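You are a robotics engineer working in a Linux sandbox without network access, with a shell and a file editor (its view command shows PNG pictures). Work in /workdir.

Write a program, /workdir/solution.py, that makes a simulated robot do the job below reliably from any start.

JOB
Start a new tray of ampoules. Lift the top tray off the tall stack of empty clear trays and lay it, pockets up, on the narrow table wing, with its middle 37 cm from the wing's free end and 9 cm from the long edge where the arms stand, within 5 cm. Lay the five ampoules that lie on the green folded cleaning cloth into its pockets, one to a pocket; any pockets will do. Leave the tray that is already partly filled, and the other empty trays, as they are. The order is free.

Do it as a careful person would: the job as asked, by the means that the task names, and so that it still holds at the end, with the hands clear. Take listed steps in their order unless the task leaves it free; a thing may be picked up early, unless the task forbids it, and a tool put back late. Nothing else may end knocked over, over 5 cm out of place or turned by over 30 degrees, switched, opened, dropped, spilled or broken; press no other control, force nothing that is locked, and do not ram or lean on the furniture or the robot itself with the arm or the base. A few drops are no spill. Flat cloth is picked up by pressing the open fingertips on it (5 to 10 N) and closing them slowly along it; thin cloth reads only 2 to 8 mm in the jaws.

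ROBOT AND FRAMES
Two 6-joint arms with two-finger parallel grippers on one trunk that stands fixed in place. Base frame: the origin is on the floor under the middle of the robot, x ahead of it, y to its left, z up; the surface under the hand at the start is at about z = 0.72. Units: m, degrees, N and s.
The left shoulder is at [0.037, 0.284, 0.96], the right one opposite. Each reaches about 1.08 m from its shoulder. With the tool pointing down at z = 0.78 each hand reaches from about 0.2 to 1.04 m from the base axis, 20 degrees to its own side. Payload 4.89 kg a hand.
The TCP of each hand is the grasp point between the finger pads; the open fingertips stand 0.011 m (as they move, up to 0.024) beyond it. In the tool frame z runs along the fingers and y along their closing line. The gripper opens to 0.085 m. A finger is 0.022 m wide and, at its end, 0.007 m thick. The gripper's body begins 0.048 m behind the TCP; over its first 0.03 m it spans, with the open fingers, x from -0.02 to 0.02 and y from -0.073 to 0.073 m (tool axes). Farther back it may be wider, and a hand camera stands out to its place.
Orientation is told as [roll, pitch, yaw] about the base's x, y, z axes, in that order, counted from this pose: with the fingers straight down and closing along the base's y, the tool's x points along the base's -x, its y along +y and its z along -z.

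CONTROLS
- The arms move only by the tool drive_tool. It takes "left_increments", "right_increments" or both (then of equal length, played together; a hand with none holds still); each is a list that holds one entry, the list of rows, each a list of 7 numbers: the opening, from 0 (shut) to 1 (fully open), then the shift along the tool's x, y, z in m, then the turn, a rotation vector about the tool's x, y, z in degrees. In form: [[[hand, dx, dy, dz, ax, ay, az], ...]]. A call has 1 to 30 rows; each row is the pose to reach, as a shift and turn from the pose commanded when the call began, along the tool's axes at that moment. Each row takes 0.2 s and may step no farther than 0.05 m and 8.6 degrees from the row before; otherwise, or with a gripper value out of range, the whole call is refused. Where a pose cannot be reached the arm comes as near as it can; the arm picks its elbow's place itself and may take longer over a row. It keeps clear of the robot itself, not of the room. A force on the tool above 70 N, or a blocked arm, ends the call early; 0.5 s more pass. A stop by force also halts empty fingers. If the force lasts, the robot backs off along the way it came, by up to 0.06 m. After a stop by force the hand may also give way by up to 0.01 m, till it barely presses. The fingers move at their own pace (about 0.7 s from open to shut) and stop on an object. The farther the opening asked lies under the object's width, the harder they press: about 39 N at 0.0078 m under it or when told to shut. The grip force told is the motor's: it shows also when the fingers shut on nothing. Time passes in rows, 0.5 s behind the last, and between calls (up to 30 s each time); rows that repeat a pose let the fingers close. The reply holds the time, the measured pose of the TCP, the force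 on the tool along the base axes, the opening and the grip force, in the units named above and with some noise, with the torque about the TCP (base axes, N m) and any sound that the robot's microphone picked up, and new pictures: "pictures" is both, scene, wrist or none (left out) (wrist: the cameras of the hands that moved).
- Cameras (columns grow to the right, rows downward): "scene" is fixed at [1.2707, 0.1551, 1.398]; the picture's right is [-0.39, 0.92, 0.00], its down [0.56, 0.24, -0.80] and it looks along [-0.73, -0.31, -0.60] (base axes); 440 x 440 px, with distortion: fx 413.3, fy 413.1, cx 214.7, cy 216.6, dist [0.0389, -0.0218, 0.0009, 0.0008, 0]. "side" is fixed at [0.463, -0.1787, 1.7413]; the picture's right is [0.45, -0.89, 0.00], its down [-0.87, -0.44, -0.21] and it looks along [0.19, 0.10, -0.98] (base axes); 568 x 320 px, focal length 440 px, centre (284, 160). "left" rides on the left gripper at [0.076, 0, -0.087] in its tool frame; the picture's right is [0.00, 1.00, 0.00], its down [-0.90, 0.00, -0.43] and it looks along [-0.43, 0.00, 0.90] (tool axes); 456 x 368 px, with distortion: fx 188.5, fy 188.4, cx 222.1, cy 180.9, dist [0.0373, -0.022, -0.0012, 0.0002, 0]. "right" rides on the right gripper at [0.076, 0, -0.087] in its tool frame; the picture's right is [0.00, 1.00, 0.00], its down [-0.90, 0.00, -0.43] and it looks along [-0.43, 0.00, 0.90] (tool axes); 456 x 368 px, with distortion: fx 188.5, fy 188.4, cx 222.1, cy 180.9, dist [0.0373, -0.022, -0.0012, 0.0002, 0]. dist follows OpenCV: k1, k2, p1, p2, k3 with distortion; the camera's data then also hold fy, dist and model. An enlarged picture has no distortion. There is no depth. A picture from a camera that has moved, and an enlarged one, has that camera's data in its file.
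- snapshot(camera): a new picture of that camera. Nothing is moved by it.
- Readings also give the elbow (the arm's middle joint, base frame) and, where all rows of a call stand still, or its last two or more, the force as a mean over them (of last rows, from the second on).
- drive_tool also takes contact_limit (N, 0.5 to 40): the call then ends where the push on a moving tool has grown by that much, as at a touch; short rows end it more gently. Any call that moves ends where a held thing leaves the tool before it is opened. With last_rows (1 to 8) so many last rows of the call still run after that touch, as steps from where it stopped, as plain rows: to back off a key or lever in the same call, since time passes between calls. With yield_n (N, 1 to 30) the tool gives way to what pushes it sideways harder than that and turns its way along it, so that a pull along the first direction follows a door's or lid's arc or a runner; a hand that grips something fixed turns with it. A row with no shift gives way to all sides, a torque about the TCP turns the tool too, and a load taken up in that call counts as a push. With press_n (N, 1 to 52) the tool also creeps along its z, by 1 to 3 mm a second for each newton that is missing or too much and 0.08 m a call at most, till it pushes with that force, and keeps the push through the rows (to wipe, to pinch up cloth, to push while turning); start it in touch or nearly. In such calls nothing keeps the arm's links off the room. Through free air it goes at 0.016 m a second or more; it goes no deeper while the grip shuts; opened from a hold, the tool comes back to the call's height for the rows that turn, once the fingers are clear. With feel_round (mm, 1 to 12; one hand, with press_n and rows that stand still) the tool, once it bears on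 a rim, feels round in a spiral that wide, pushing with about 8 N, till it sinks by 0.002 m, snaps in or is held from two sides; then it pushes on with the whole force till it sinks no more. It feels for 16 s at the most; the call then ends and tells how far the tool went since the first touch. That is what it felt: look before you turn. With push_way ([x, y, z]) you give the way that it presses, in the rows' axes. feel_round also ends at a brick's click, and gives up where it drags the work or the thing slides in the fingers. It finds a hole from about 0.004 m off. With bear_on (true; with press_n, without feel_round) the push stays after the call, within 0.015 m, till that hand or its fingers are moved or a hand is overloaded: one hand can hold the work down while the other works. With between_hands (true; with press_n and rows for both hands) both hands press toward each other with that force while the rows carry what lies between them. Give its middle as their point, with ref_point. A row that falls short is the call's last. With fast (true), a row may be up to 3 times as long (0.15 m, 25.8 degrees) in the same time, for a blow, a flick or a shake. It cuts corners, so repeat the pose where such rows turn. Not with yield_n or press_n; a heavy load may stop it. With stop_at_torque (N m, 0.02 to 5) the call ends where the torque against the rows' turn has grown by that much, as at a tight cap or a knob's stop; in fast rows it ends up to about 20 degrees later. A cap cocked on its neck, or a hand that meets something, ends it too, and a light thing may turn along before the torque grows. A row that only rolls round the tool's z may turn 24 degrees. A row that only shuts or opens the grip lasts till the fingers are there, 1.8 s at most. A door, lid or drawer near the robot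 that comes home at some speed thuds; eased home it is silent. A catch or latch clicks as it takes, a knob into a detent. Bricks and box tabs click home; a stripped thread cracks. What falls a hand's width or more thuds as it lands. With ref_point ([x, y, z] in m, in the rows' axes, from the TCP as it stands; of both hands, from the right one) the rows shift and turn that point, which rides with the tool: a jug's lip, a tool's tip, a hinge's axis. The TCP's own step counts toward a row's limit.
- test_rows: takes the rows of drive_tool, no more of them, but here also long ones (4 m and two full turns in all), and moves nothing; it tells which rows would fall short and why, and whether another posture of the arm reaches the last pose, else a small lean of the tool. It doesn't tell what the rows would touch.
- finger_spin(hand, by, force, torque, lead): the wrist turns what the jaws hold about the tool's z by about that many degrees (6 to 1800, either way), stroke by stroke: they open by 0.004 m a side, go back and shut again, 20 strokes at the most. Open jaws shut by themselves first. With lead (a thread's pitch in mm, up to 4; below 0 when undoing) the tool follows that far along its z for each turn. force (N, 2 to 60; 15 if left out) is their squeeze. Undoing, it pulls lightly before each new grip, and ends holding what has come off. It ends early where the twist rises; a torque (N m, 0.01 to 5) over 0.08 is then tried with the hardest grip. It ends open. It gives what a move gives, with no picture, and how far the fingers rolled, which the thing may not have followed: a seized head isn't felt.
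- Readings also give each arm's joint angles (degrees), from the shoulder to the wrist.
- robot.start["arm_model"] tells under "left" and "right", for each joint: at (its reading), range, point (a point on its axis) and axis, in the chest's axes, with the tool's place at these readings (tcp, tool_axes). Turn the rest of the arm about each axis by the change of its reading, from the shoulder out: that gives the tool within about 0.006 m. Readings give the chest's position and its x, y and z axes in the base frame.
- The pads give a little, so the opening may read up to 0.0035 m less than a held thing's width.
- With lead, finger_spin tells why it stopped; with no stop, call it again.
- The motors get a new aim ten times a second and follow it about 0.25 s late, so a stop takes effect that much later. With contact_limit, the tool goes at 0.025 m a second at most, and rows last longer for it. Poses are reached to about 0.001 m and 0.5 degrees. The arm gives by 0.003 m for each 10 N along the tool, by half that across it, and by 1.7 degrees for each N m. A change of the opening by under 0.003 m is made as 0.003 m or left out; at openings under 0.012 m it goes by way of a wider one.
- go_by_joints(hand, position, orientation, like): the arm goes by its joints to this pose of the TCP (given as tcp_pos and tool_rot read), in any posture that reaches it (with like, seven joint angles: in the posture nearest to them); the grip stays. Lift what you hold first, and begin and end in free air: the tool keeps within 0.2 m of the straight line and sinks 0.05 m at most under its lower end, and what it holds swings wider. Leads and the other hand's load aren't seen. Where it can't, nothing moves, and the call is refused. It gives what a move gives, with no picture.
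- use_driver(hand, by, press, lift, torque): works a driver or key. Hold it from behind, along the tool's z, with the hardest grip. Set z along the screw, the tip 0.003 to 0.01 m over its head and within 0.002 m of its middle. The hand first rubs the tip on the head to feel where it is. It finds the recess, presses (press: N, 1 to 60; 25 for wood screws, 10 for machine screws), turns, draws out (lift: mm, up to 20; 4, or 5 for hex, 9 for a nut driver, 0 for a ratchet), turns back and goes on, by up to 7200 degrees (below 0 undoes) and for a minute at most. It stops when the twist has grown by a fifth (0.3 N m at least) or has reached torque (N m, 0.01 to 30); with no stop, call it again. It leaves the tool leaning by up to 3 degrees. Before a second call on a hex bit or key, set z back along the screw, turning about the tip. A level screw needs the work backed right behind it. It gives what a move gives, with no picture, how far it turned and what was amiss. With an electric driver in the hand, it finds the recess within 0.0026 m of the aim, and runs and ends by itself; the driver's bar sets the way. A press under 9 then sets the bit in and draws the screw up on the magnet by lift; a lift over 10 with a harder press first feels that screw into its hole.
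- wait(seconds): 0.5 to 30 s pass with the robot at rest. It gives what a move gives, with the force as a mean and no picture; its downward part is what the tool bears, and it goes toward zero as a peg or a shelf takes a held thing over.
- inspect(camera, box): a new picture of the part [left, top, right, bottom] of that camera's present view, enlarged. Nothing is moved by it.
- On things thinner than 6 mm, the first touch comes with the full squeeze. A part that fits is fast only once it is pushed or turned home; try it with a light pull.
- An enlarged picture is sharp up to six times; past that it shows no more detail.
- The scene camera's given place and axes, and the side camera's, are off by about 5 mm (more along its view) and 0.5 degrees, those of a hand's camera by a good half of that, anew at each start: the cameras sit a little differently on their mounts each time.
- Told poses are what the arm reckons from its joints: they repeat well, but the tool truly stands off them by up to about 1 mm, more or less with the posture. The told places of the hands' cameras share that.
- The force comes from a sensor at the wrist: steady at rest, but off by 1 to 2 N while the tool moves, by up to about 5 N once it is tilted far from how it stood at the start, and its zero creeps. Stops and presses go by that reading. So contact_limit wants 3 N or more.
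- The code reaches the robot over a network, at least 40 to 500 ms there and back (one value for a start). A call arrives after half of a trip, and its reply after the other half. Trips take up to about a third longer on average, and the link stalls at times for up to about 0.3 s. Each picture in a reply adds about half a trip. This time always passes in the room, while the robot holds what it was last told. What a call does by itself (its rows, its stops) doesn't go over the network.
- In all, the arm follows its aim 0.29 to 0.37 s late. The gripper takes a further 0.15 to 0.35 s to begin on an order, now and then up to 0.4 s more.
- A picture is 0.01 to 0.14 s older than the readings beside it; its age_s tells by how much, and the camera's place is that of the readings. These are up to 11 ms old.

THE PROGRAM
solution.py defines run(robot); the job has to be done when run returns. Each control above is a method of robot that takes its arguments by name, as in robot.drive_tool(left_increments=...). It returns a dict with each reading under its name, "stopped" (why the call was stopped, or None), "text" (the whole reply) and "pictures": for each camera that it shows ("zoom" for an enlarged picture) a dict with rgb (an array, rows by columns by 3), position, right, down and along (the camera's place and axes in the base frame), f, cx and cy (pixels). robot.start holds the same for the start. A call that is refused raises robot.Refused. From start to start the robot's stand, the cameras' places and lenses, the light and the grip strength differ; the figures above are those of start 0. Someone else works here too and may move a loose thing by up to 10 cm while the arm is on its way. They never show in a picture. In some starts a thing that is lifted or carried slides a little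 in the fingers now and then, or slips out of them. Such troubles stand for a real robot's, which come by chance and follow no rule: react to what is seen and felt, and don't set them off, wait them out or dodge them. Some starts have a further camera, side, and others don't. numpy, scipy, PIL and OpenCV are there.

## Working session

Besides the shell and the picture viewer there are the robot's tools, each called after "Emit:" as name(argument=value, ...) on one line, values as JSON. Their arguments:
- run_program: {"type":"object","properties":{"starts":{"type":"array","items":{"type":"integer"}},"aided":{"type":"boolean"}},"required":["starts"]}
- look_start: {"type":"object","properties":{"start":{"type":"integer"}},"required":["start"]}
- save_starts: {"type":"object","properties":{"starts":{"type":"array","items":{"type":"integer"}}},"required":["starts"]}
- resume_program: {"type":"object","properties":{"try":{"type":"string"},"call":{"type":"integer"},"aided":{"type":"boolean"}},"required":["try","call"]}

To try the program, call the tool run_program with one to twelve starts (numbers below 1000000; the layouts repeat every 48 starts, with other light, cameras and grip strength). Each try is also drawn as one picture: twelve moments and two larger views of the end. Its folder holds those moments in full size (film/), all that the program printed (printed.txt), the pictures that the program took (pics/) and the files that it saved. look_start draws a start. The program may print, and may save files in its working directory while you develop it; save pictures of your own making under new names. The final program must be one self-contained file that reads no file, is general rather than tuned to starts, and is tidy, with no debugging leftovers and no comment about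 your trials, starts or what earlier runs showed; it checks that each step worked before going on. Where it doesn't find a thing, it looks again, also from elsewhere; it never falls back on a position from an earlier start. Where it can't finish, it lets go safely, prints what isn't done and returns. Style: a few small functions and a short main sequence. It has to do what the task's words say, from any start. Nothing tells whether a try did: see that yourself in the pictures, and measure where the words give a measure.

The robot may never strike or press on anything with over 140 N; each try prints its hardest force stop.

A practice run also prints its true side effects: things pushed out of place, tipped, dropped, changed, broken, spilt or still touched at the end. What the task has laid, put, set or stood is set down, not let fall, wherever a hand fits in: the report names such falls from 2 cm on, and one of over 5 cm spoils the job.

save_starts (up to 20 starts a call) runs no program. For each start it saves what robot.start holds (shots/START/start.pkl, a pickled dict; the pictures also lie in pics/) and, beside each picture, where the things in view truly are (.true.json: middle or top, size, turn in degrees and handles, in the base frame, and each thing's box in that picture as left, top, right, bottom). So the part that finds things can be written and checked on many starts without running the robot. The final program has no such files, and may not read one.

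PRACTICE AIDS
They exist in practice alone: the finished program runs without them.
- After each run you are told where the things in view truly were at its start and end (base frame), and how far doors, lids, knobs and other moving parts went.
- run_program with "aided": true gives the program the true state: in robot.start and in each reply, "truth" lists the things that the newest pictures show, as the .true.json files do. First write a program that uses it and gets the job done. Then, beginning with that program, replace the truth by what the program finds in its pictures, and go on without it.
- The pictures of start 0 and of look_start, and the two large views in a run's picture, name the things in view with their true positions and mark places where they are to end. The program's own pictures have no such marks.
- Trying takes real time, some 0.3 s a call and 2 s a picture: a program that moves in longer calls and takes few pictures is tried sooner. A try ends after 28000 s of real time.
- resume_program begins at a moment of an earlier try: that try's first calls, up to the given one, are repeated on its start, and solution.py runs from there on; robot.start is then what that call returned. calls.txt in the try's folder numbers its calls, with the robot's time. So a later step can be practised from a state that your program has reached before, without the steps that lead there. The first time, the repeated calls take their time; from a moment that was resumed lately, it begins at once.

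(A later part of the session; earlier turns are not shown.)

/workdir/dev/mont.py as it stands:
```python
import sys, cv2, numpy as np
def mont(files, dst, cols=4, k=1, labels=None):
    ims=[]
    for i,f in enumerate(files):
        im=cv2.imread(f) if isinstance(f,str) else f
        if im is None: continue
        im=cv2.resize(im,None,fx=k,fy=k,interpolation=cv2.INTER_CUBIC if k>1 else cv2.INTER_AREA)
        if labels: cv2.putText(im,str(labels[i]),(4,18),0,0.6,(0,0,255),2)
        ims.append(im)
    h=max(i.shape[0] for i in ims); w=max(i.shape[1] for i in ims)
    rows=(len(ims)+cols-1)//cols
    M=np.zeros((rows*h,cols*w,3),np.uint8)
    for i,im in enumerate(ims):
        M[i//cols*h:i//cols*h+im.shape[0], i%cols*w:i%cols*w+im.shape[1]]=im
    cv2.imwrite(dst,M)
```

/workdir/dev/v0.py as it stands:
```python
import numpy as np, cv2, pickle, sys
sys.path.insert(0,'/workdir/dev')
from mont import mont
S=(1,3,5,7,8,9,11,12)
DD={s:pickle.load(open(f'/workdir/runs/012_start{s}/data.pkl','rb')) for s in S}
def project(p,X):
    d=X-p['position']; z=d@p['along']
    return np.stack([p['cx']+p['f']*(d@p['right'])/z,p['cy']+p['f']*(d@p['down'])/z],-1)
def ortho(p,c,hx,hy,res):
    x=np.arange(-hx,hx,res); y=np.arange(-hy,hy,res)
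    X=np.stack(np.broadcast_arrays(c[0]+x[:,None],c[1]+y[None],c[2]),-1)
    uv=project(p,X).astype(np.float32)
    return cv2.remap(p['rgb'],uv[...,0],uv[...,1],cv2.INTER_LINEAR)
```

View /workdir/view/a.png

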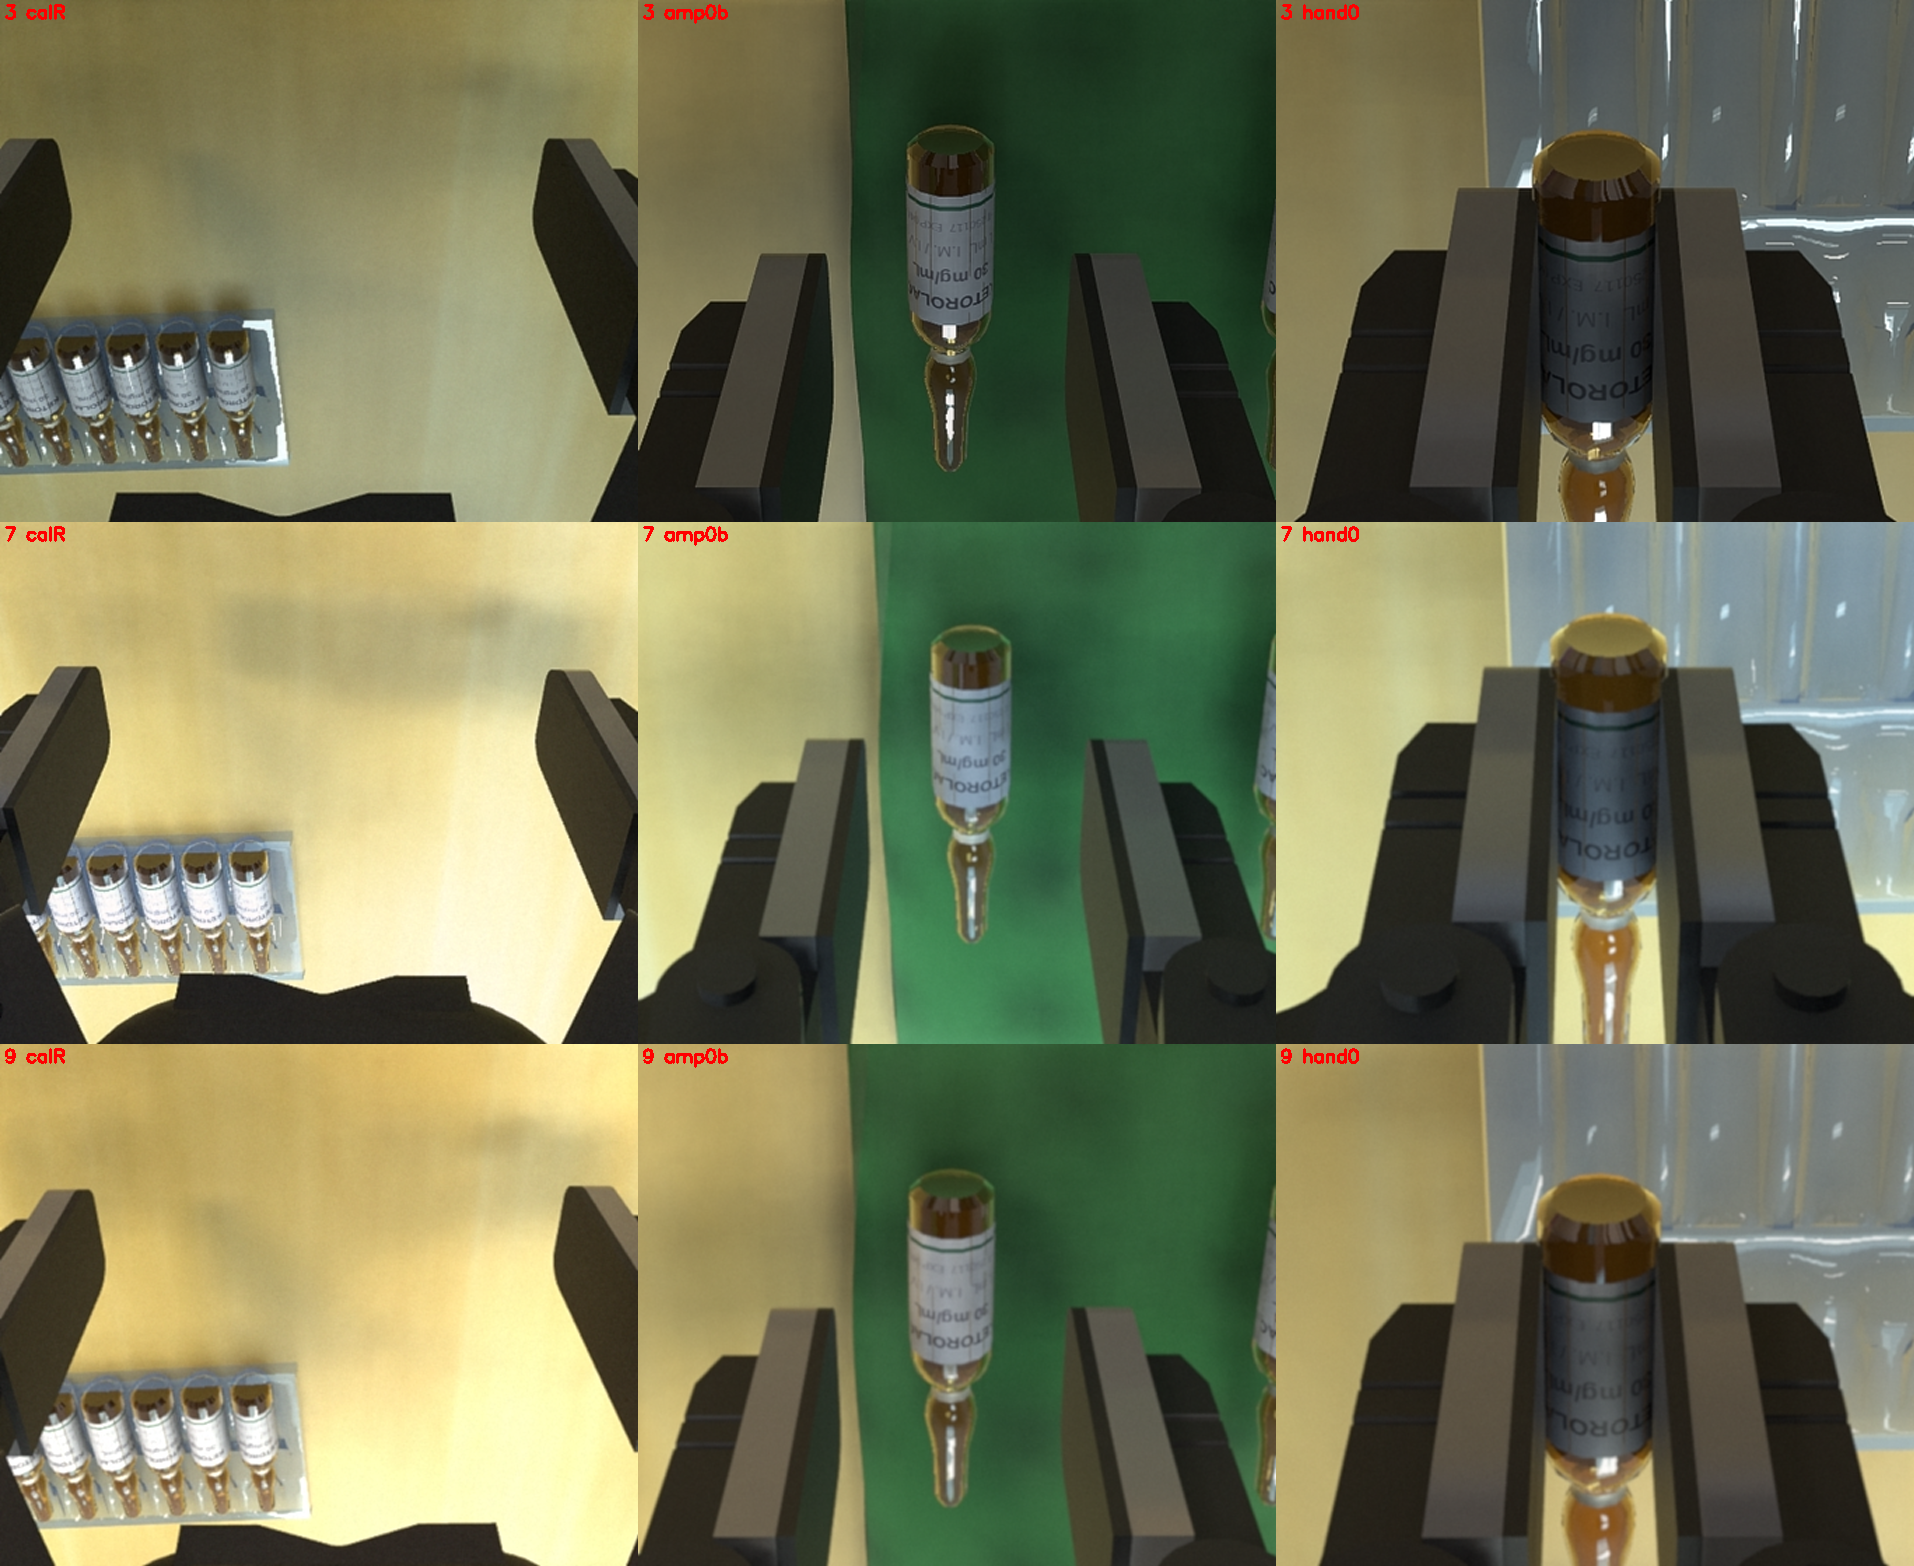

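```bash
cd /workdir/dev; cat > vis.py <<'E'
import numpy as np, cv2
from scipy.spatial.transform import Rotation
from scipy.optimize import least_squares
from scipy.ndimage import gaussian_filter1d
MM = 0.001
YELLOW, RED, LIGHT = np.eye(3)
def turn(v): return Rotation.from_rotvec(v, degrees=True).as_matrix()
class View:
    def __init__(self, picture, eye=None, axes=None):
        self.rgb = picture['rgb']
        rgb = cv2.GaussianBlur(picture['rgb'].astype(np.float32), (0, 0), 0.7)
        r, g, b = np.log(rgb + 10).transpose(2, 0, 1)
        self.tones = np.dstack([(r + g) / 2 - b, r - g, rgb.mean(2) / 128])
        self.eye = np.array(picture['position']) if eye is None else eye
        self.axes = np.array([picture[k] for k in ('right', 'down', 'along')]).T if axes is None else axes
        self.f, self.centre = picture['f'], np.array([picture['cx'], picture['cy']])
    def project(self, points):
        p = (points - self.eye) @ self.axes
        return self.centre + self.f * p[..., :2] / p[..., 2:]
    def at(self, px):
        px = px.astype(np.float32)
        return cv2.remap(self.tones, px[..., 0], px[..., 1], cv2.INTER_LINEAR, borderValue=(np.nan,) * 3)

def match_edges(view, pos, R, outline, reach):
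    """Points along an outline, with the nearest strong edge that the picture shows across each."""
    points, ways, tones = [], [], []
    for a, b, tone in outline((view.eye - pos) @ R / MM):
        way = np.subtract(b, a)
        n = max(2, int(np.linalg.norm(way) / 2))
        points += [a + way * (i + 0.5) / n for i in range(n)]
        ways += [way / np.linalg.norm(way)] * n
        tones += [tone] * n
    points = np.array(points) * MM
    px = view.project(pos + points @ R.T)
    along = view.project(pos + (points + np.array(ways) * MM) @ R.T) - px
    along /= np.linalg.norm(along, axis=1, keepdims=True)
    across = along[:, ::-1] * [1, -1]
    scale = view.f * MM / np.linalg.norm(view.eye - pos)
    steps = np.arange(-reach * scale - 2, reach * scale + 2, 0.25)
    strip = px[:, None] + steps[:, None] * across[:, None]
    profile = np.mean([view.at(strip + k * along[:, None]) for k in (-1.5, 0, 1.5)], 0)
    slope = gaussian_filter1d(np.einsum('nsc,nc->ns', profile, tones), 4, order=1) * 4
    slope = np.nan_to_num(slope)
    best = np.argmax(slope * np.exp(-0.5 * (steps / (reach * scale)) ** 2), 1)
    strength = slope[np.arange(len(px)), best]
    return points, px + steps[best, None] * across, across / scale, np.clip(strength / 0.03, 0, 1)

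def fit(views, outline, pos, R, slack, reaches):
    """The pose near (pos, R) at which the outline lies on the pictures' edges; slack: mm and degrees."""
    def pose(x):
        return pos + R @ x[:3] * MM, R @ turn(x[3:])
    def misses(x):
        p, Q = pose(x)
        return np.concatenate([((view.project(p + points @ Q.T) - px) * across).sum(1) for view, (points, px, across, _) in zip(views, found)])
    x = np.zeros(6)
    for reach in reaches:
        found = [match_edges(view, *pose(x), outline, reach) for view in views]
        weight = np.concatenate([f[3] for f in found])
        for _ in range(3):
            miss = misses(x)
            w = weight / (1 + (miss / (0.3 * reach)) ** 2)
            J = np.transpose([(misses(x + 0.01 * e) - miss) / 0.01 for e in np.eye(6)])
            prior = (0.5 / np.array(slack)) ** 2
            x = x - np.linalg.solve(J.T * w @ J + np.diag(prior), J.T * w @ miss + prior * x)
    fit.last = (found, misses(x), weight, x)
    return *pose(x), np.mean(weight * (np.abs(misses(x)) < 0.5))

def draw(view, pos, R, outline, k=2, found=None):
    im = cv2.resize(view.rgb[..., ::-1], None, fx=k, fy=k, interpolation=cv2.INTER_CUBIC)
    for a, b, _ in outline((view.eye - pos) @ R / MM):
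        q = (view.project(pos + np.array([a, b]) * MM @ R.T) + 0.5) * k - 0.5
        cv2.line(im, *[tuple(int(round(v * 16)) for v in z) for z in q], (0, 0, 255), 1, cv2.LINE_AA, 4)
    if found is not None:
        for q, w in zip(found[1], found[3]):
            cv2.circle(im, tuple(int(round(v)) for v in (q + 0.5) * k - 0.5), 1, (255, 0, 255) if w > 0.5 else (0, 0, 0), -1)
    return im
E
cat > t3.py <<'E'
from v0 import *
from vis import *
FM=dict(tip=10.7,inn=42.6,out=50.,hx=11.,fx=11.)
def fingers(eye):
    t,i,o,h,fx=[FM[k] for k in('tip','inn','out','hx','fx')]
    L=[]
    for s in (1,-1):
        q=[((h,s*o,t-14),(h,s*o,t-1)),((h,s*(o-1),t),(h,s*(i+1),t)),((h-4,s*i,t),(-fx+5,s*i,t)),((-fx,s*i,t-5),(-fx,s*i,t-16))]
        L+=[(a,b,LIGHT) if s<0 else (b,a,LIGHT) for a,b in q]
    return L
if __name__=='__main__':
  ims=[]
  for s in S:
    for n in ('calL','calR'):
        p=DD[s][n]; v=View(p)
        pos,R,q=fit([v],fingers,p['tcp'],p['R'],[4,4,4,.4,.4,.4],[12,8,4,2,1,1])
        found,m,w,x=fit.last
        print(s,n,np.round(x,2),round(q,2),np.round(m,1) if s==3 else '')
        if n=='calL':ims.append(draw(v,pos,R,fingers,2,found[0])[100:600])
  mont(ims,'/workdir/view/a.png',2,1)
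E
python t3.py
```

```text
1 calL [ 0.02  1.38 -0.09 -0.01 -0.04 -0.  ] 0.68 
1 calR [-2.16 -0.72 -0.52  0.1  -0.03 -0.11] 0.68 
3 calL [-1.   -0.46 -3.95 -0.01 -0.03  0.02] 0.71 [ 0.1  0.   0.   0.4  1.5  1.5  1.   1.  -0.  -0.  -0.  -0.  -0.  -0.
  0.5  0.5  0.5  0.5  0.5  1.5  1.4  0.1 -0.  -0.   0.1  1.   1.  -0.1
 -0.  -0.  -0.  -0.  -0.   0.5  0.5  0.5  0.6  0.6]
3 calR [ 2.67 -3.37 -1.6  -0.01 -0.04  0.04] 0.71 [ 0.2  0.1  0.1  0.1 -0.5  1.1  1.   1.  -0.1  0.   0.  -0.1 -0.1  0.
  0.4  0.4  0.4  0.4  0.4  1.6  1.6  1.6  1.6  1.3  0.2  1.   1.  -0.
 -0.  -0.  -0.  -0.  -0.1  0.5  0.5  0.4  0.4  0.5]
5 calL [-0.87 -0.35 -1.3  -0.04 -0.04  0.05] 0.68 
5 calR [-1.67 -3.71  3.28  0.01 -0.04  0.03] 0.68 
7 calL [-4.14  1.22  8.09  0.03 -0.05 -0.03] 0.61 
7 calR [-5.48  1.12  6.32 -0.04 -0.04  0.03] 0.68 
8 calL [ 0.98 -3.34  0.58  0.05 -0.03 -0.02] 0.61 
8 calR [ 2.75  2.41 -2.98  0.01 -0.04 -0.04] 0.76 
9 calL [-2.86 -0.55 -2.3   0.03 -0.03 -0.03] 0.53 
9 calR [-0.06  1.85  0.93  0.   -0.04 -0.04] 0.68 
11 calL [-3.24 -1.57  1.1   0.01 -0.04 -0.  ] 0.66 
11 calR [-0.5  -2.62 -4.22 -0.03 -0.04  0.04] 0.71 
12 calL [ 0.37  0.12  3.35  0.04 -0.04 -0.05] 0.68 
12 calR [ 1.25  0.52 -2.37 -0.04 -0.04  0.04] 0.63 
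```

View /workdir/view/a.png

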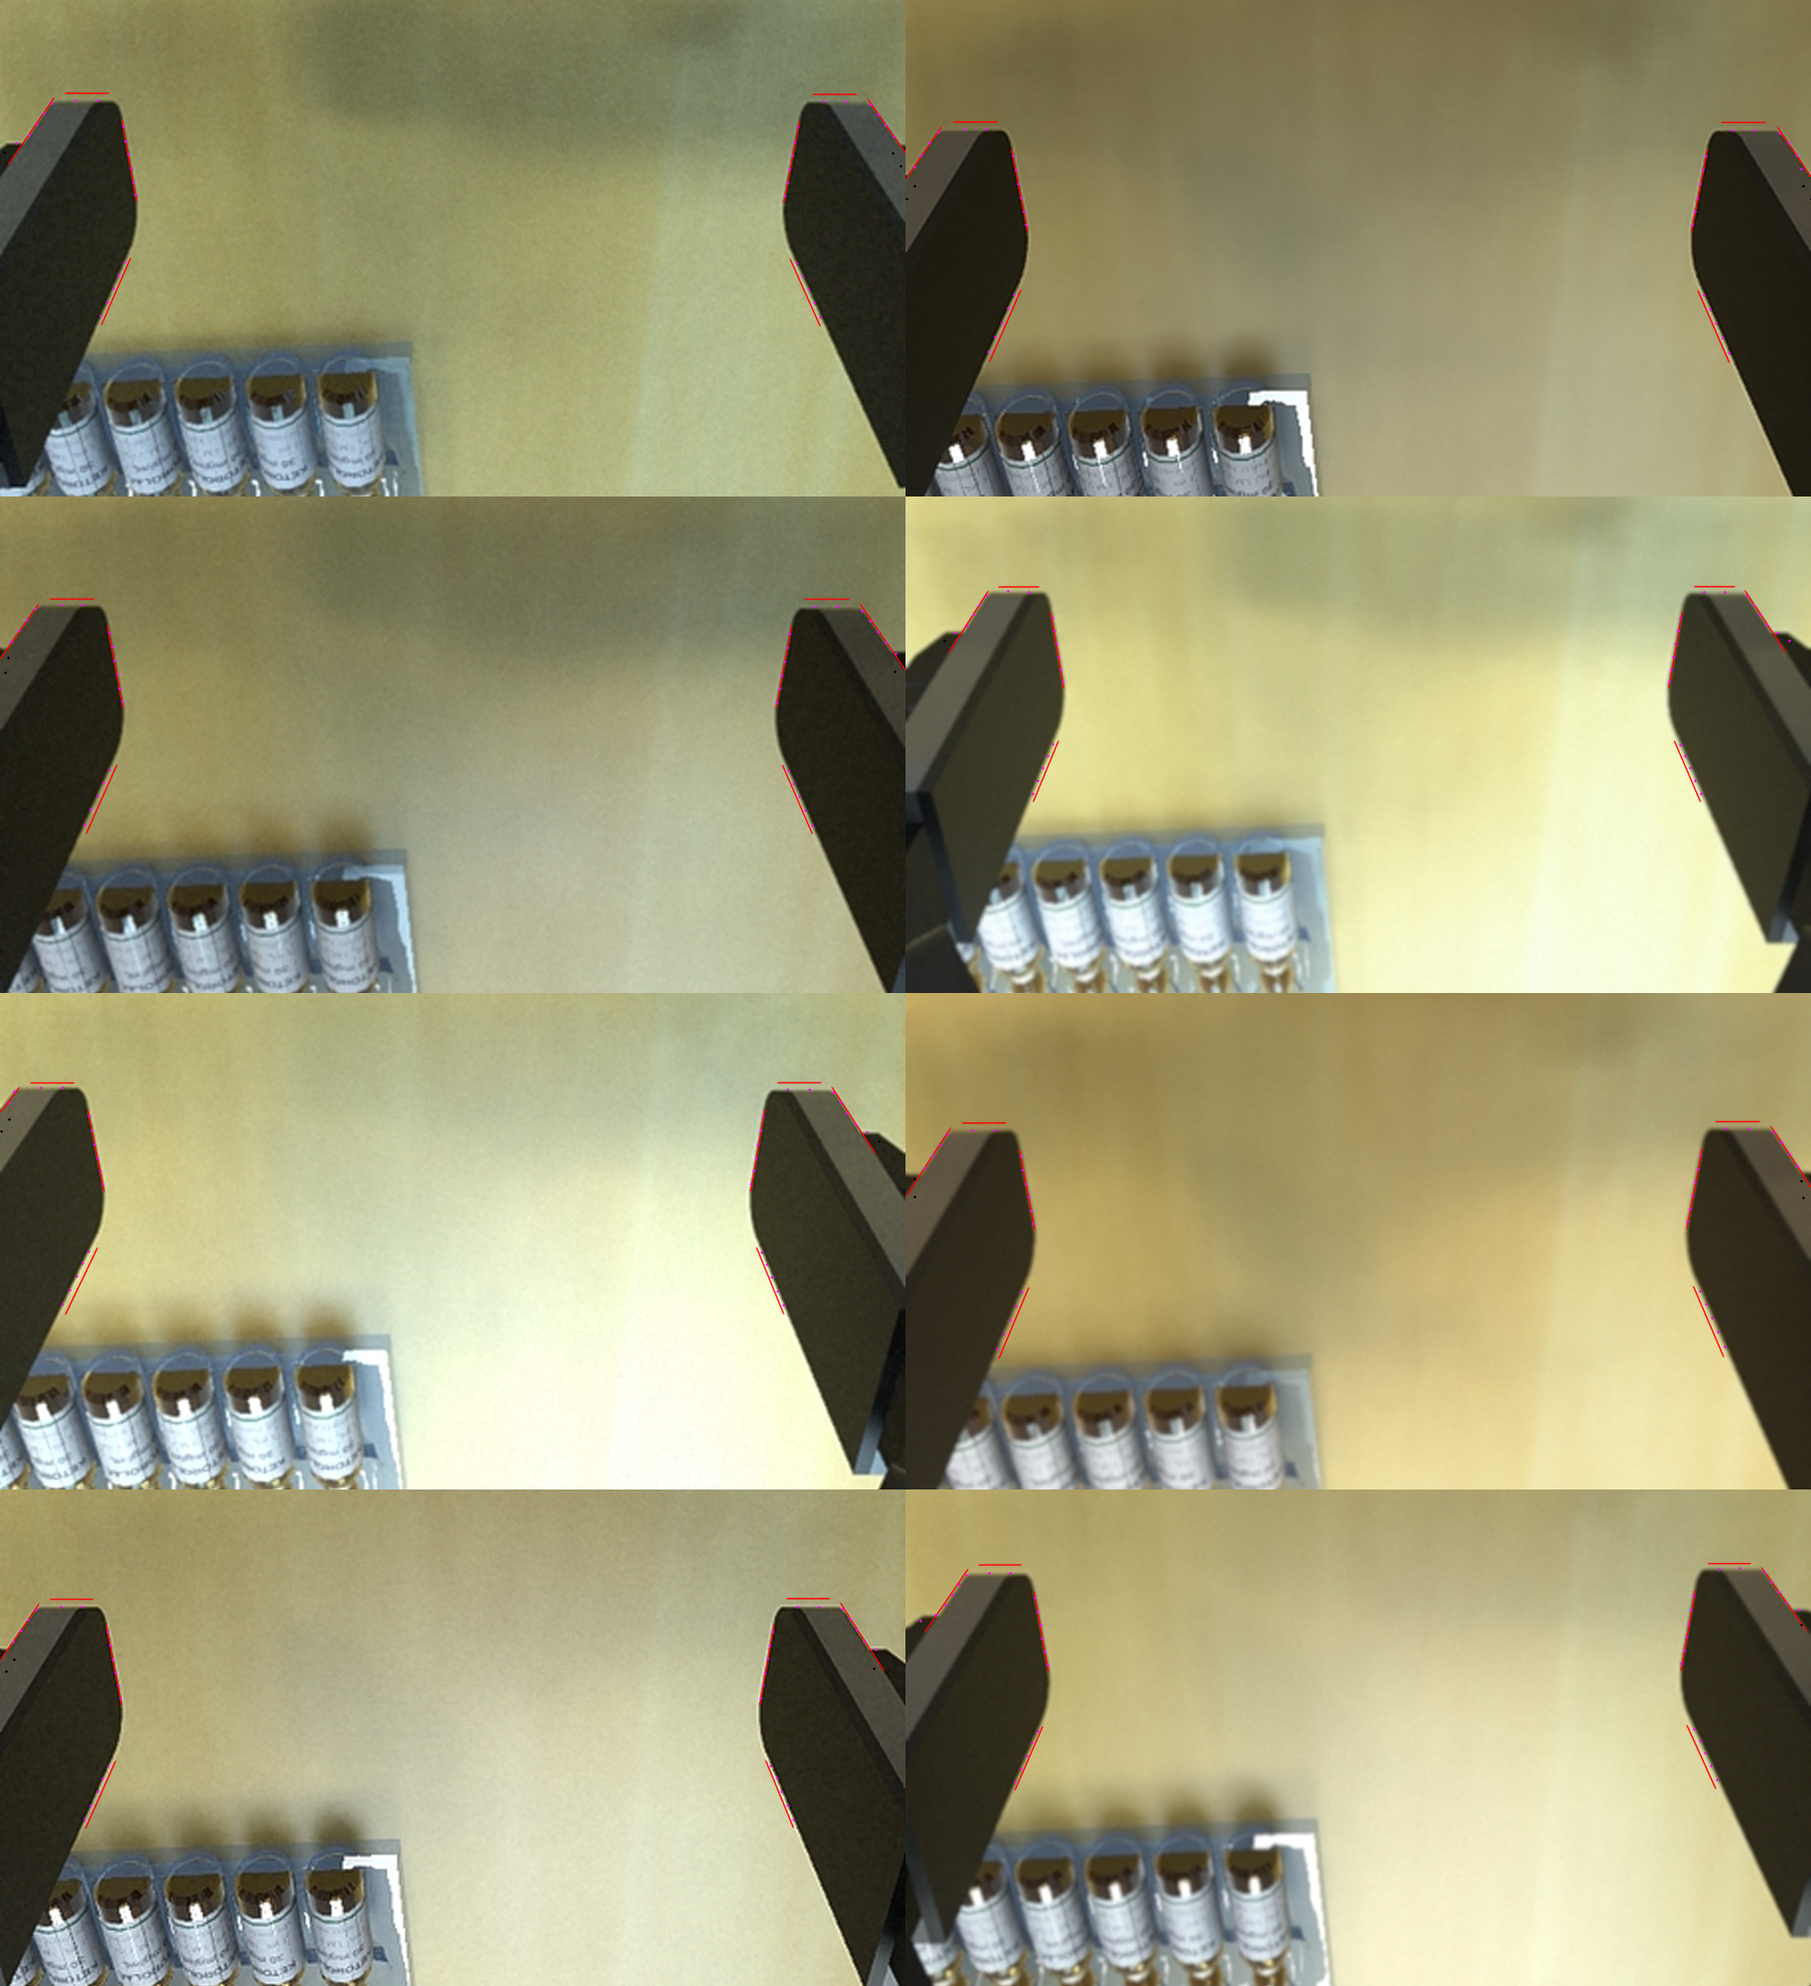

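```bash
cd /workdir/dev; cat > t4.py <<'E'
from v0 import *
from vis import *
from base import rot
FM=dict(tip=10.7,inn=42.6,out=50.,hx=10.0,fx=10.1)
def fingers(eye):
    t,i,o,h,fx=[FM[k] for k in('tip','inn','out','hx','fx')]
    L=[]
    for s in (1,-1):
        q=[((h,s*(o-0.5),t-.3),(h,s*(i+1),t-.3)),((7,s*i,t),(-6,s*i,t)),((-fx,s*i,t-5),(-fx,s*i,t-16))]
        L+=[(a,b,LIGHT) if s<0 else (b,a,LIGHT) for a,b in q]
    return L
def calib(p):
    v=View(p)
    pos,R,q=fit([v],fingers,p['tcp'],p['R'],[4,4,4,.4,.4,.4],[14,8,4,2,1,1])
    return R.T@(v.eye-pos), R.T@v.axes, q
CAL={}
def calall():
    for s in S:
        for n,side in (('calL','left'),('calR','right')): CAL[s,side]=calib(DD[s][n])
def view(s,n):
    p=DD[s][n]; e,a,_=CAL[s,p['side']]
    v=View(p); 
    # told camera -> tool frame from the calibration picture
    c=DD[s]['calL' if p['side']=='left' else 'calR']; vc=View(c)
    Rt=v.axes@vc.axes.T@c['R']; t=v.eye-Rt@(c['R'].T@(vc.eye-c['tcp']))
    v.eye=t+Rt@e; v.axes=Rt@a
    return v
def rim(margin):
    def f(eye):
        c=np.array([(30,71,0),(30,-71,0),(-30,-71,0),(-30,71,0),(30,71,0)],float); L=[]
        for a,b in zip(c,c[1:]):
            m=(a+b)/2
            if (m-eye)@m/np.linalg.norm(m)>margin*eye[2]: L.append((a,b,YELLOW))
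        return L
    return f
def ypr(R): return np.round(Rotation.from_matrix(R).as_euler('xyz',degrees=True),1)
def tr(p,name,near):
    T=[t for t in p['truth'] if t['name']==name and 'centre' in t]
    return min(T,key=lambda t:np.linalg.norm(np.array(t['centre'])-near))
if __name__=='__main__':
  calall(); print([round(c[2],2) for c in CAL.values()])
  ims=[]
  for s in S:
    o=DD[s]['o']; top=o+[.116,-.049,.054]
    V=[view(s,f'stack{i}') for i in (0,2)]
    pos,R,q=fit(V,rim(0.2),top+[0.003,0.002,0.003],np.eye(3),[10,10,10,5,5,10],[8,4,2,1,1])
    print(s,'stack',np.round((pos-top)*1000,1),ypr(R),round(q,2))
    for v,f in zip(V,fit.last[0]): ims.append(draw(v,pos,R,rim(.2),1,f))
  for s in S[1:]:
    o=DD[s]['o']; g=o+[-.11,-.04,.007]
    for N in (['laid0'],['laid1'],['hover0'],['hover3'],['end0'],['end1']):
        V=[view(s,n) for n in N]
        pos,R,q=fit(V,rim(-9),g+[0.003,0.002,0.0],np.eye(3),[10,10,10,5,5,10],[8,4,2,1,1])
        t=tr(DD[s][N[0]],'empty ampoule tray',g)
        print(s,N,np.round((pos-g)*1000,1),ypr(R),round(q,2),np.round((t['centre']-g)*1000)[:2],t['yaw'])
  mont(ims,'/workdir/view/a.png',4,1)
E
python t4.py
```

```text
[np.float64(1.0), np.float64(1.0), np.float64(1.0), np.float64(1.0), np.float64(1.0), np.float64(1.0), np.float64(1.0), np.float64(1.0), np.float64(1.0), np.float64(1.0), np.float64(1.0), np.float64(1.0), np.float64(1.0), np.float64(1.0), np.float64(1.0), np.float64(1.0)]
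1 stack [ 0.7  1.4 -0.5] [-0.1 -3.8  2.4] 1.0
3 stack [-1.5  0.1 -1.3] [-0.1 -3.6  2.2] 1.0
5 stack [ 0.7  0.6 -0.7] [ 0.2 -3.5  1.8] 1.0
7 stack [-0.5  1.2 -1.8] [-0.5 -3.9  2. ] 0.97
8 stack [-1.   1.3 -0.4] [ 0.3 -3.6  2.3] 1.0
9 stack [-0.   0.2  0.1] [-0.3 -3.6  2.3] 1.0
11 stack [ 0.4  2.  -0.7] [ 0.1 -3.7  2.3] 1.0
12 stack [ 0.1 -0.4 -1. ] [-0.1 -3.7  2.2] 1.0
3 ['laid0'] [ 0.   0.5 -1. ] [-0.1  0.8  0.3] 1.0 [1. 0.] -90.0
3 ['laid1'] [-0.4  0.4 -1.2] [-0.3 -1.3  0.5] 1.0 [1. 0.] -90.0
3 ['hover0'] [-0.4  0.9  0.3] [-1.  -1.3 -0.2] 0.84 [1. 0.] -90.0
3 ['hover3'] [ 0.1 -0.3 -1.2] [ 0.3 -1.7  0.5] 0.87 [1. 0.] -90.0
3 ['end0'] [ 0.3  0.7 -0.8] [-0.4 -1.4  0.2] 0.97 [1. 0.] -90.0
3 ['end1'] [ 0.6  0.2 -2.1] [-0.3  0.6  0.4] 1.0 [1. 0.] -90.0
5 ['laid0'] [ 1.9  0.4 -1.4] [ 0.   1.5 -0.5] 1.0 [ 0. -1.] -90.0
5 ['laid1'] [ 1.   0.8 -1.1] [-0.2 -1.1 -0.4] 1.0 [ 0. -1.] -90.0
5 ['hover0'] [ 0.3 -0.4 -1.2] [ 0.1  0.3 -0.1] 0.85 [ 0. -1.] -90.0
5 ['hover3'] [ 0.1 -0.4 -1.5] [-0.   0.3 -0.6] 0.89 [0. 0.] -90.0
5 ['end0'] [-0.1 -0.3 -1.2] [ 0.1  0.4 -0.4] 0.97 [0. 0.] -90.0
5 ['end1'] [-0.4 -0.4 -1.9] [-0.3  0.8 -0.5] 1.0 [0. 0.] -90.0
7 ['laid0'] [ 0.8  1.8 -1.5] [-0.5  1.2  0.3] 1.0 [1. 0.] -90.0
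7 ['laid1'] [-0.4  2.1 -2.6] [-1.3 -1.5  0.6] 1.0 [1. 0.] -90.0
7 ['hover0'] [ 1.   1.2 -1.7] [-0.2  0.7  0.4] 0.84 [1. 0.] -90.0
7 ['hover3'] [ 0.7  1.  -1.6] [-0.2  0.6  0.3] 0.89 [1. 1.] -90.0
7 ['end0'] [ 0.5  1.  -1.6] [-0.3  0.7  0.3] 0.97 [1. 1.] -90.0
7 ['end1'] [ 0.2  1.1 -1.4] [-0.3  1.5  0.3] 1.0 [1. 1.] -90.0
8 ['laid0'] [-0.7  1.4 -0.7] [0.3 0.8 0.1] 1.0 [0. 0.] -90.0
8 ['laid1'] [-1.3  1.3 -1. ] [ 0.1 -1.4  0.1] 1.0 [0. 0.] -90.0
8 ['hover0'] [-0.3 -0.  -1.2] [0.5 0.3 0.2] 0.84 [0. 0.] -90.0
8 ['hover3'] [-0.3 -0.7 -1.3] [-0.   0.3 -0.1] 0.88 [0. 0.] -90.0
8 ['end0'] [-0.4 -0.3 -1. ] [-0.   0.5 -0.1] 0.97 [ 0. -1.] -90.0
8 ['end1'] [-0.8 -0.6 -1.8] [-0.5  0.7  0. ] 1.0 [ 0. -1.] -90.0
9 ['laid0'] [-0.7  0.3  0.2] [-0.2  0.7  0.1] 1.0 [0. 0.] -90.0
9 ['laid1'] [-1.4  0.3 -0.6] [-0.7 -1.4  0.4] 1.0 [0. 0.] -90.0
9 ['hover0'] [-0.2  0.4 -2.4] [-0.   0.2 -0. ] 0.86 [0. 0.] -90.0
9 ['hover3'] [ 0.1 -0.3 -2. ] [-0.2  0.  -0.1] 0.89 [0. 0.] -90.0
9 ['end0'] [ 0.3 -0.4 -2. ] [-0.3  0.2 -0. ] 0.97 [ 1. -1.] -90.0
9 ['end1'] [-0.1 -0.2 -2.5] [-0.4  0.7 -0. ] 1.0 [ 1. -1.] -90.0
11 ['laid0'] [ 1.3  1.9 -0.9] [-0.1  0.8  0.3] 1.0 [0. 0.] -90.0
11 ['laid1'] [ 0.6  2.1 -1.3] [-0.2 -0.7  0.4] 1.0 [0. 0.] -90.0
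11 ['hover0'] [ 0.1  0.5 -1.1] [0.3 0.4 0.2] 0.85 [0. 0.] -90.0
11 ['hover3'] [-0.1 -0.1 -0.9] [-0.1  0.3 -0. ] 0.87 [0. 0.] -90.0
11 ['end0'] [-0.3 -0.2 -0.9] [0.2 0.4 0.2] 0.98 [0. 0.] -90.0
11 ['end1'] [-0.9 -0.3 -1.4] [-0.5  0.8  0.1] 1.0 [0. 0.] -90.0
12 ['laid0'] [ 1.   0.1 -1.1] [-0.3  0.9  0. ] 1.0 [0. 0.] -90.0
12 ['laid1'] [ 0.2 -0.1 -1.4] [-0.4 -1.1  0.1] 1.0 [0. 0.] -90.0
12 ['hover0'] [-0.4 -0.1 -2. ] [-0.1  0.2  0.2] 0.83 [0. 0.] -90.0
12 ['hover3'] [-0.1 -0.6 -1.9] [-0.2  0.2  0.1] 0.88 [0. 0.] -90.0
12 ['end0'] [-0.2 -0.4 -2.1] [-0.1  0.3  0.2] 0.97 [0. 0.] -90.0
12 ['end1'] [-0.3 -0.5 -2.6] [-0.6  1.   0.1] 1.0 [0. 0.] -90.0
```

View /workdir/view/a.png

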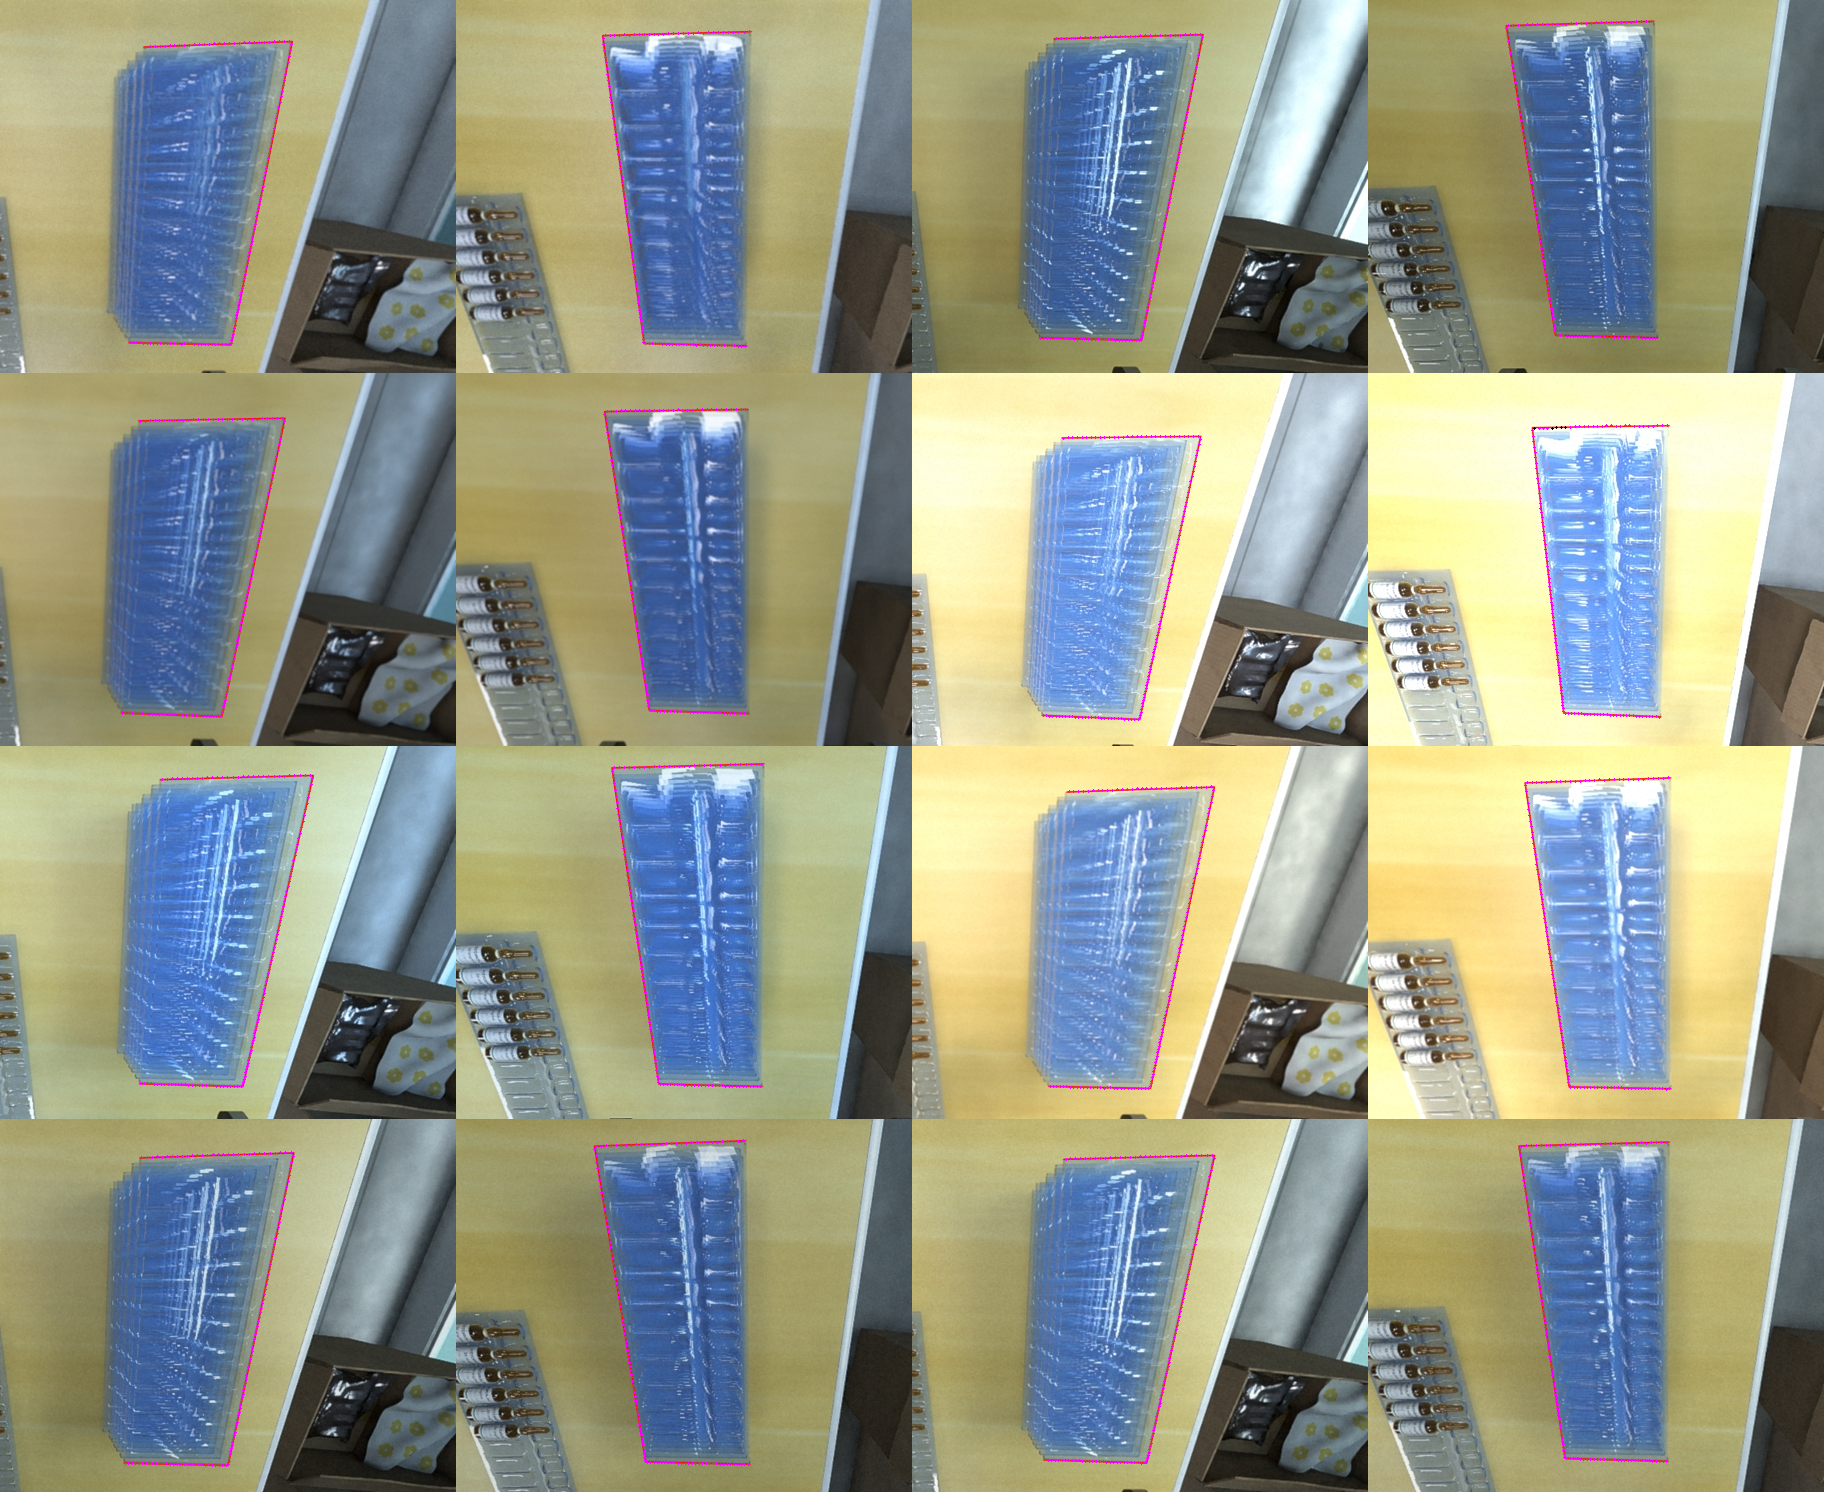

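```bash
cd /workdir/dev; cat > t5.py <<'E'
from t4 import *
import t4
TM=dict(w=30,l=71)
def rim(margin):
    def f(eye):
        w,l=TM['w'],TM['l']
        c=np.array([(w,l,0),(w,-l,0),(-w,-l,0),(-w,l,0),(w,l,0)],float); L=[]
        for a,b in zip(c,c[1:]):
            m=(a+b)/2
            if (m-eye)@m/np.linalg.norm(m)>margin*eye[2]: L.append((a,b,YELLOW))
        return L
    return f
np.set_printoptions(linewidth=200,suppress=True)
def ev():
  calall(); out={}
  for s in S[1:]:
    o=DD[s]['o']; top=o+[.116,-.049,.054]; g=o+[-.11,-.04,.007]
    for N in (['stack0','stack2'],['laid0'],['laid1'],['laid0','laid1'],['hover0'],['end0'],['end1'],['end0','end1']):
        V=[view(s,n) for n in N]; st='stack' in N[0]; c=top if st else g
        pos,R,q=fit(V,rim(.2 if st else -9),c+[0.001,0.001,0.0],np.eye(3),[10,10,10,5,5,10],[4,2,1,1])
        t=DD[s]['touchR' if DD[s][N[0]]['side']=='right' else 'touchL']
        dz=t[0][2]-0.0107-0.72+0.0003*t[1][2]*0
        out.setdefault('+'.join(N),[]).append([*((pos-c)*1000),(pos-c)[2]*1000-dz*1000,*ypr(R)])
  for k,v in out.items(): print(f'{k:14}',np.round(np.mean(v,0),2),np.round(np.std(v,0),2))
print([(round(DD[s][k][0][2],4),DD[s][k][1][2]) for s in S for k in('touchL','touchR')])
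for w,l in ((30,71),(29.75,71),(29.75,70.75),(29.6,70.6)):
    TM.update(w=w,l=l); print(w,l); ev()
E
python t5.py
```

```text
[(np.float64(0.731), np.float64(0.2)), (np.float64(0.7315), np.float64(0.5)), (np.float64(0.7308), np.float64(1.1)), (np.float64(0.7309), np.float64(-0.1)), (np.float64(0.7306), np.float64(1.0)), (np.float64(0.7311), np.float64(0.4)), (np.float64(0.7309), np.float64(-0.1)), (np.float64(0.7308), np.float64(0.7)), (np.float64(0.7311), np.float64(0.5)), (np.float64(0.7311), np.float64(1.1)), (np.float64(0.7299), np.float64(0.5)), (np.float64(0.7326), np.float64(0.6)), (np.float64(0.7309), np.float64(0.4)), (np.float64(0.7307), np.float64(0.3)), (np.float64(0.7306), np.float64(-0.6)), (np.float64(0.7312), np.float64(0.5))]
30 71
stack0+stack2  [-0.24  0.72 -0.81 -1.31 -0.04 -3.61  2.16] [0.72 0.79 0.54 0.43 0.27 0.11 0.18]
laid0          [ 0.51  0.91 -0.94 -1.44 -0.14  0.94  0.07] [0.94 0.71 0.53 0.3  0.2  0.26 0.27]
laid1          [-0.24  0.98 -1.31 -1.81 -0.41 -1.24  0.24] [0.84 0.8  0.55 0.54 0.39 0.24 0.32]
laid0+laid1    [ 0.27  0.77 -0.77 -1.27  0.06  0.41  0.13] [0.86 0.72 0.42 0.3  0.14 0.37 0.29]
hover0         [ 0.02  0.36 -1.32 -1.31 -0.04  0.11  0.11] [0.44 0.53 0.8  0.67 0.4  0.6  0.17]
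end0           [ 0.01  0.02 -1.35 -1.34 -0.11  0.17  0.06] [0.32 0.52 0.49 0.35 0.21 0.66 0.23]
end1           [-0.25 -0.1  -1.94 -1.92 -0.4   0.84  0.06] [0.48 0.55 0.43 0.32 0.13 0.26 0.27]
end0+end1      [-0.15 -0.13 -1.3  -1.29 -0.06  0.3   0.09] [0.4  0.55 0.52 0.35 0.2  0.75 0.26]
29.75 71
stack0+stack2  [-0.25  0.61 -0.42 -0.92  0.14 -3.66  2.16] [0.74 0.79 0.53 0.43 0.23 0.1  0.18]
laid0          [ 0.37  0.84 -0.79 -1.29 -0.04 -0.19  0.09] [0.93 0.71 0.53 0.31 0.14 0.28 0.27]
laid1          [-0.06  0.83 -0.95 -1.45 -0.13  0.03  0.21] [0.84 0.77 0.54 0.53 0.34 0.24 0.33]
laid0+laid1    [ 0.15  0.68 -0.43 -0.93  0.26 -0.11  0.19] [0.86 0.71 0.41 0.3  0.14 0.34 0.27]
hover0         [-0.32  0.35 -0.83 -0.81 -0.43 -0.31 -0.09] [0.44 0.51 0.77 0.64 0.37 0.58 0.17]
end0           [-0.13  0.1  -1.22 -1.21 -0.27 -0.51 -0.03] [0.32 0.54 0.5  0.36 0.25 0.62 0.22]
end1           [-0.42 -0.28 -1.48 -1.46 -0.01 -0.09  0.07] [0.48 0.58 0.42 0.31 0.1  0.15 0.24]
end0+end1      [-0.35 -0.12 -1.11 -1.1  -0.06 -0.36  0.07] [0.41 0.55 0.52 0.35 0.2  0.77 0.24]
29.75 70.75
stack0+stack2  [-0.29  0.81 -0.22 -0.72 -0.06 -3.6   2.16] [0.73 0.79 0.52 0.41 0.26 0.05 0.18]
laid0          [ 0.23  0.97 -0.25 -0.75 -0.11  0.27  0.09] [0.94 0.71 0.52 0.32 0.19 0.24 0.27]
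laid1          [-0.03  0.99 -0.52 -1.02 -0.29 -0.47  0.23] [0.84 0.78 0.53 0.52 0.33 0.23 0.35]
laid0+laid1    [ 0.14  0.87 -0.22 -0.72  0.03 -0.03  0.17] [0.86 0.72 0.43 0.29 0.1  0.34 0.3 ]
hover0         [-0.46  0.16 -0.59 -0.57 -0.24 -0.16 -0.01] [0.45 0.52 0.79 0.66 0.38 0.61 0.18]
end0           [-0.35 -0.   -0.76 -0.74 -0.21 -0.23 -0.  ] [0.31 0.52 0.5  0.35 0.22 0.61 0.24]
end1           [-0.4  -0.11 -1.15 -1.14 -0.21  0.2   0.07] [0.48 0.54 0.43 0.31 0.16 0.14 0.24]
end0+end1      [-0.38 -0.13 -0.86 -0.84 -0.06 -0.19  0.09] [0.4  0.55 0.51 0.34 0.2  0.76 0.26]
29.6 70.6
stack0+stack2  [-0.32  0.87  0.14 -0.36 -0.09 -3.63  2.16] [0.73 0.79 0.52 0.4  0.24 0.07 0.18]
laid0          [ 0.06  0.98  0.19 -0.31 -0.06 -0.13  0.1 ] [0.94 0.71 0.52 0.3  0.15 0.26 0.27]
laid1          [ 0.1   0.98 -0.01 -0.51 -0.14 -0.06  0.21] [0.85 0.78 0.52 0.5  0.31 0.22 0.33]
laid0+laid1    [ 0.09  0.93  0.09 -0.41  0.04 -0.21  0.13] [0.88 0.72 0.43 0.28 0.12 0.37 0.29]
hover0         [-0.76  0.03 -0.14 -0.12 -0.37 -0.31 -0.09] [0.45 0.51 0.78 0.64 0.38 0.58 0.17]
end0           [-0.56 -0.01 -0.4  -0.39 -0.24 -0.46 -0.03] [0.31 0.54 0.49 0.35 0.26 0.6  0.22]
end1           [-0.48 -0.14 -0.68 -0.67 -0.04 -0.07  0.07] [0.47 0.57 0.43 0.31 0.13 0.14 0.24]
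end0+end1      [-0.51 -0.14 -0.58 -0.57 -0.04 -0.53  0.07] [0.4  0.55 0.51 0.34 0.21 0.79 0.24]
```

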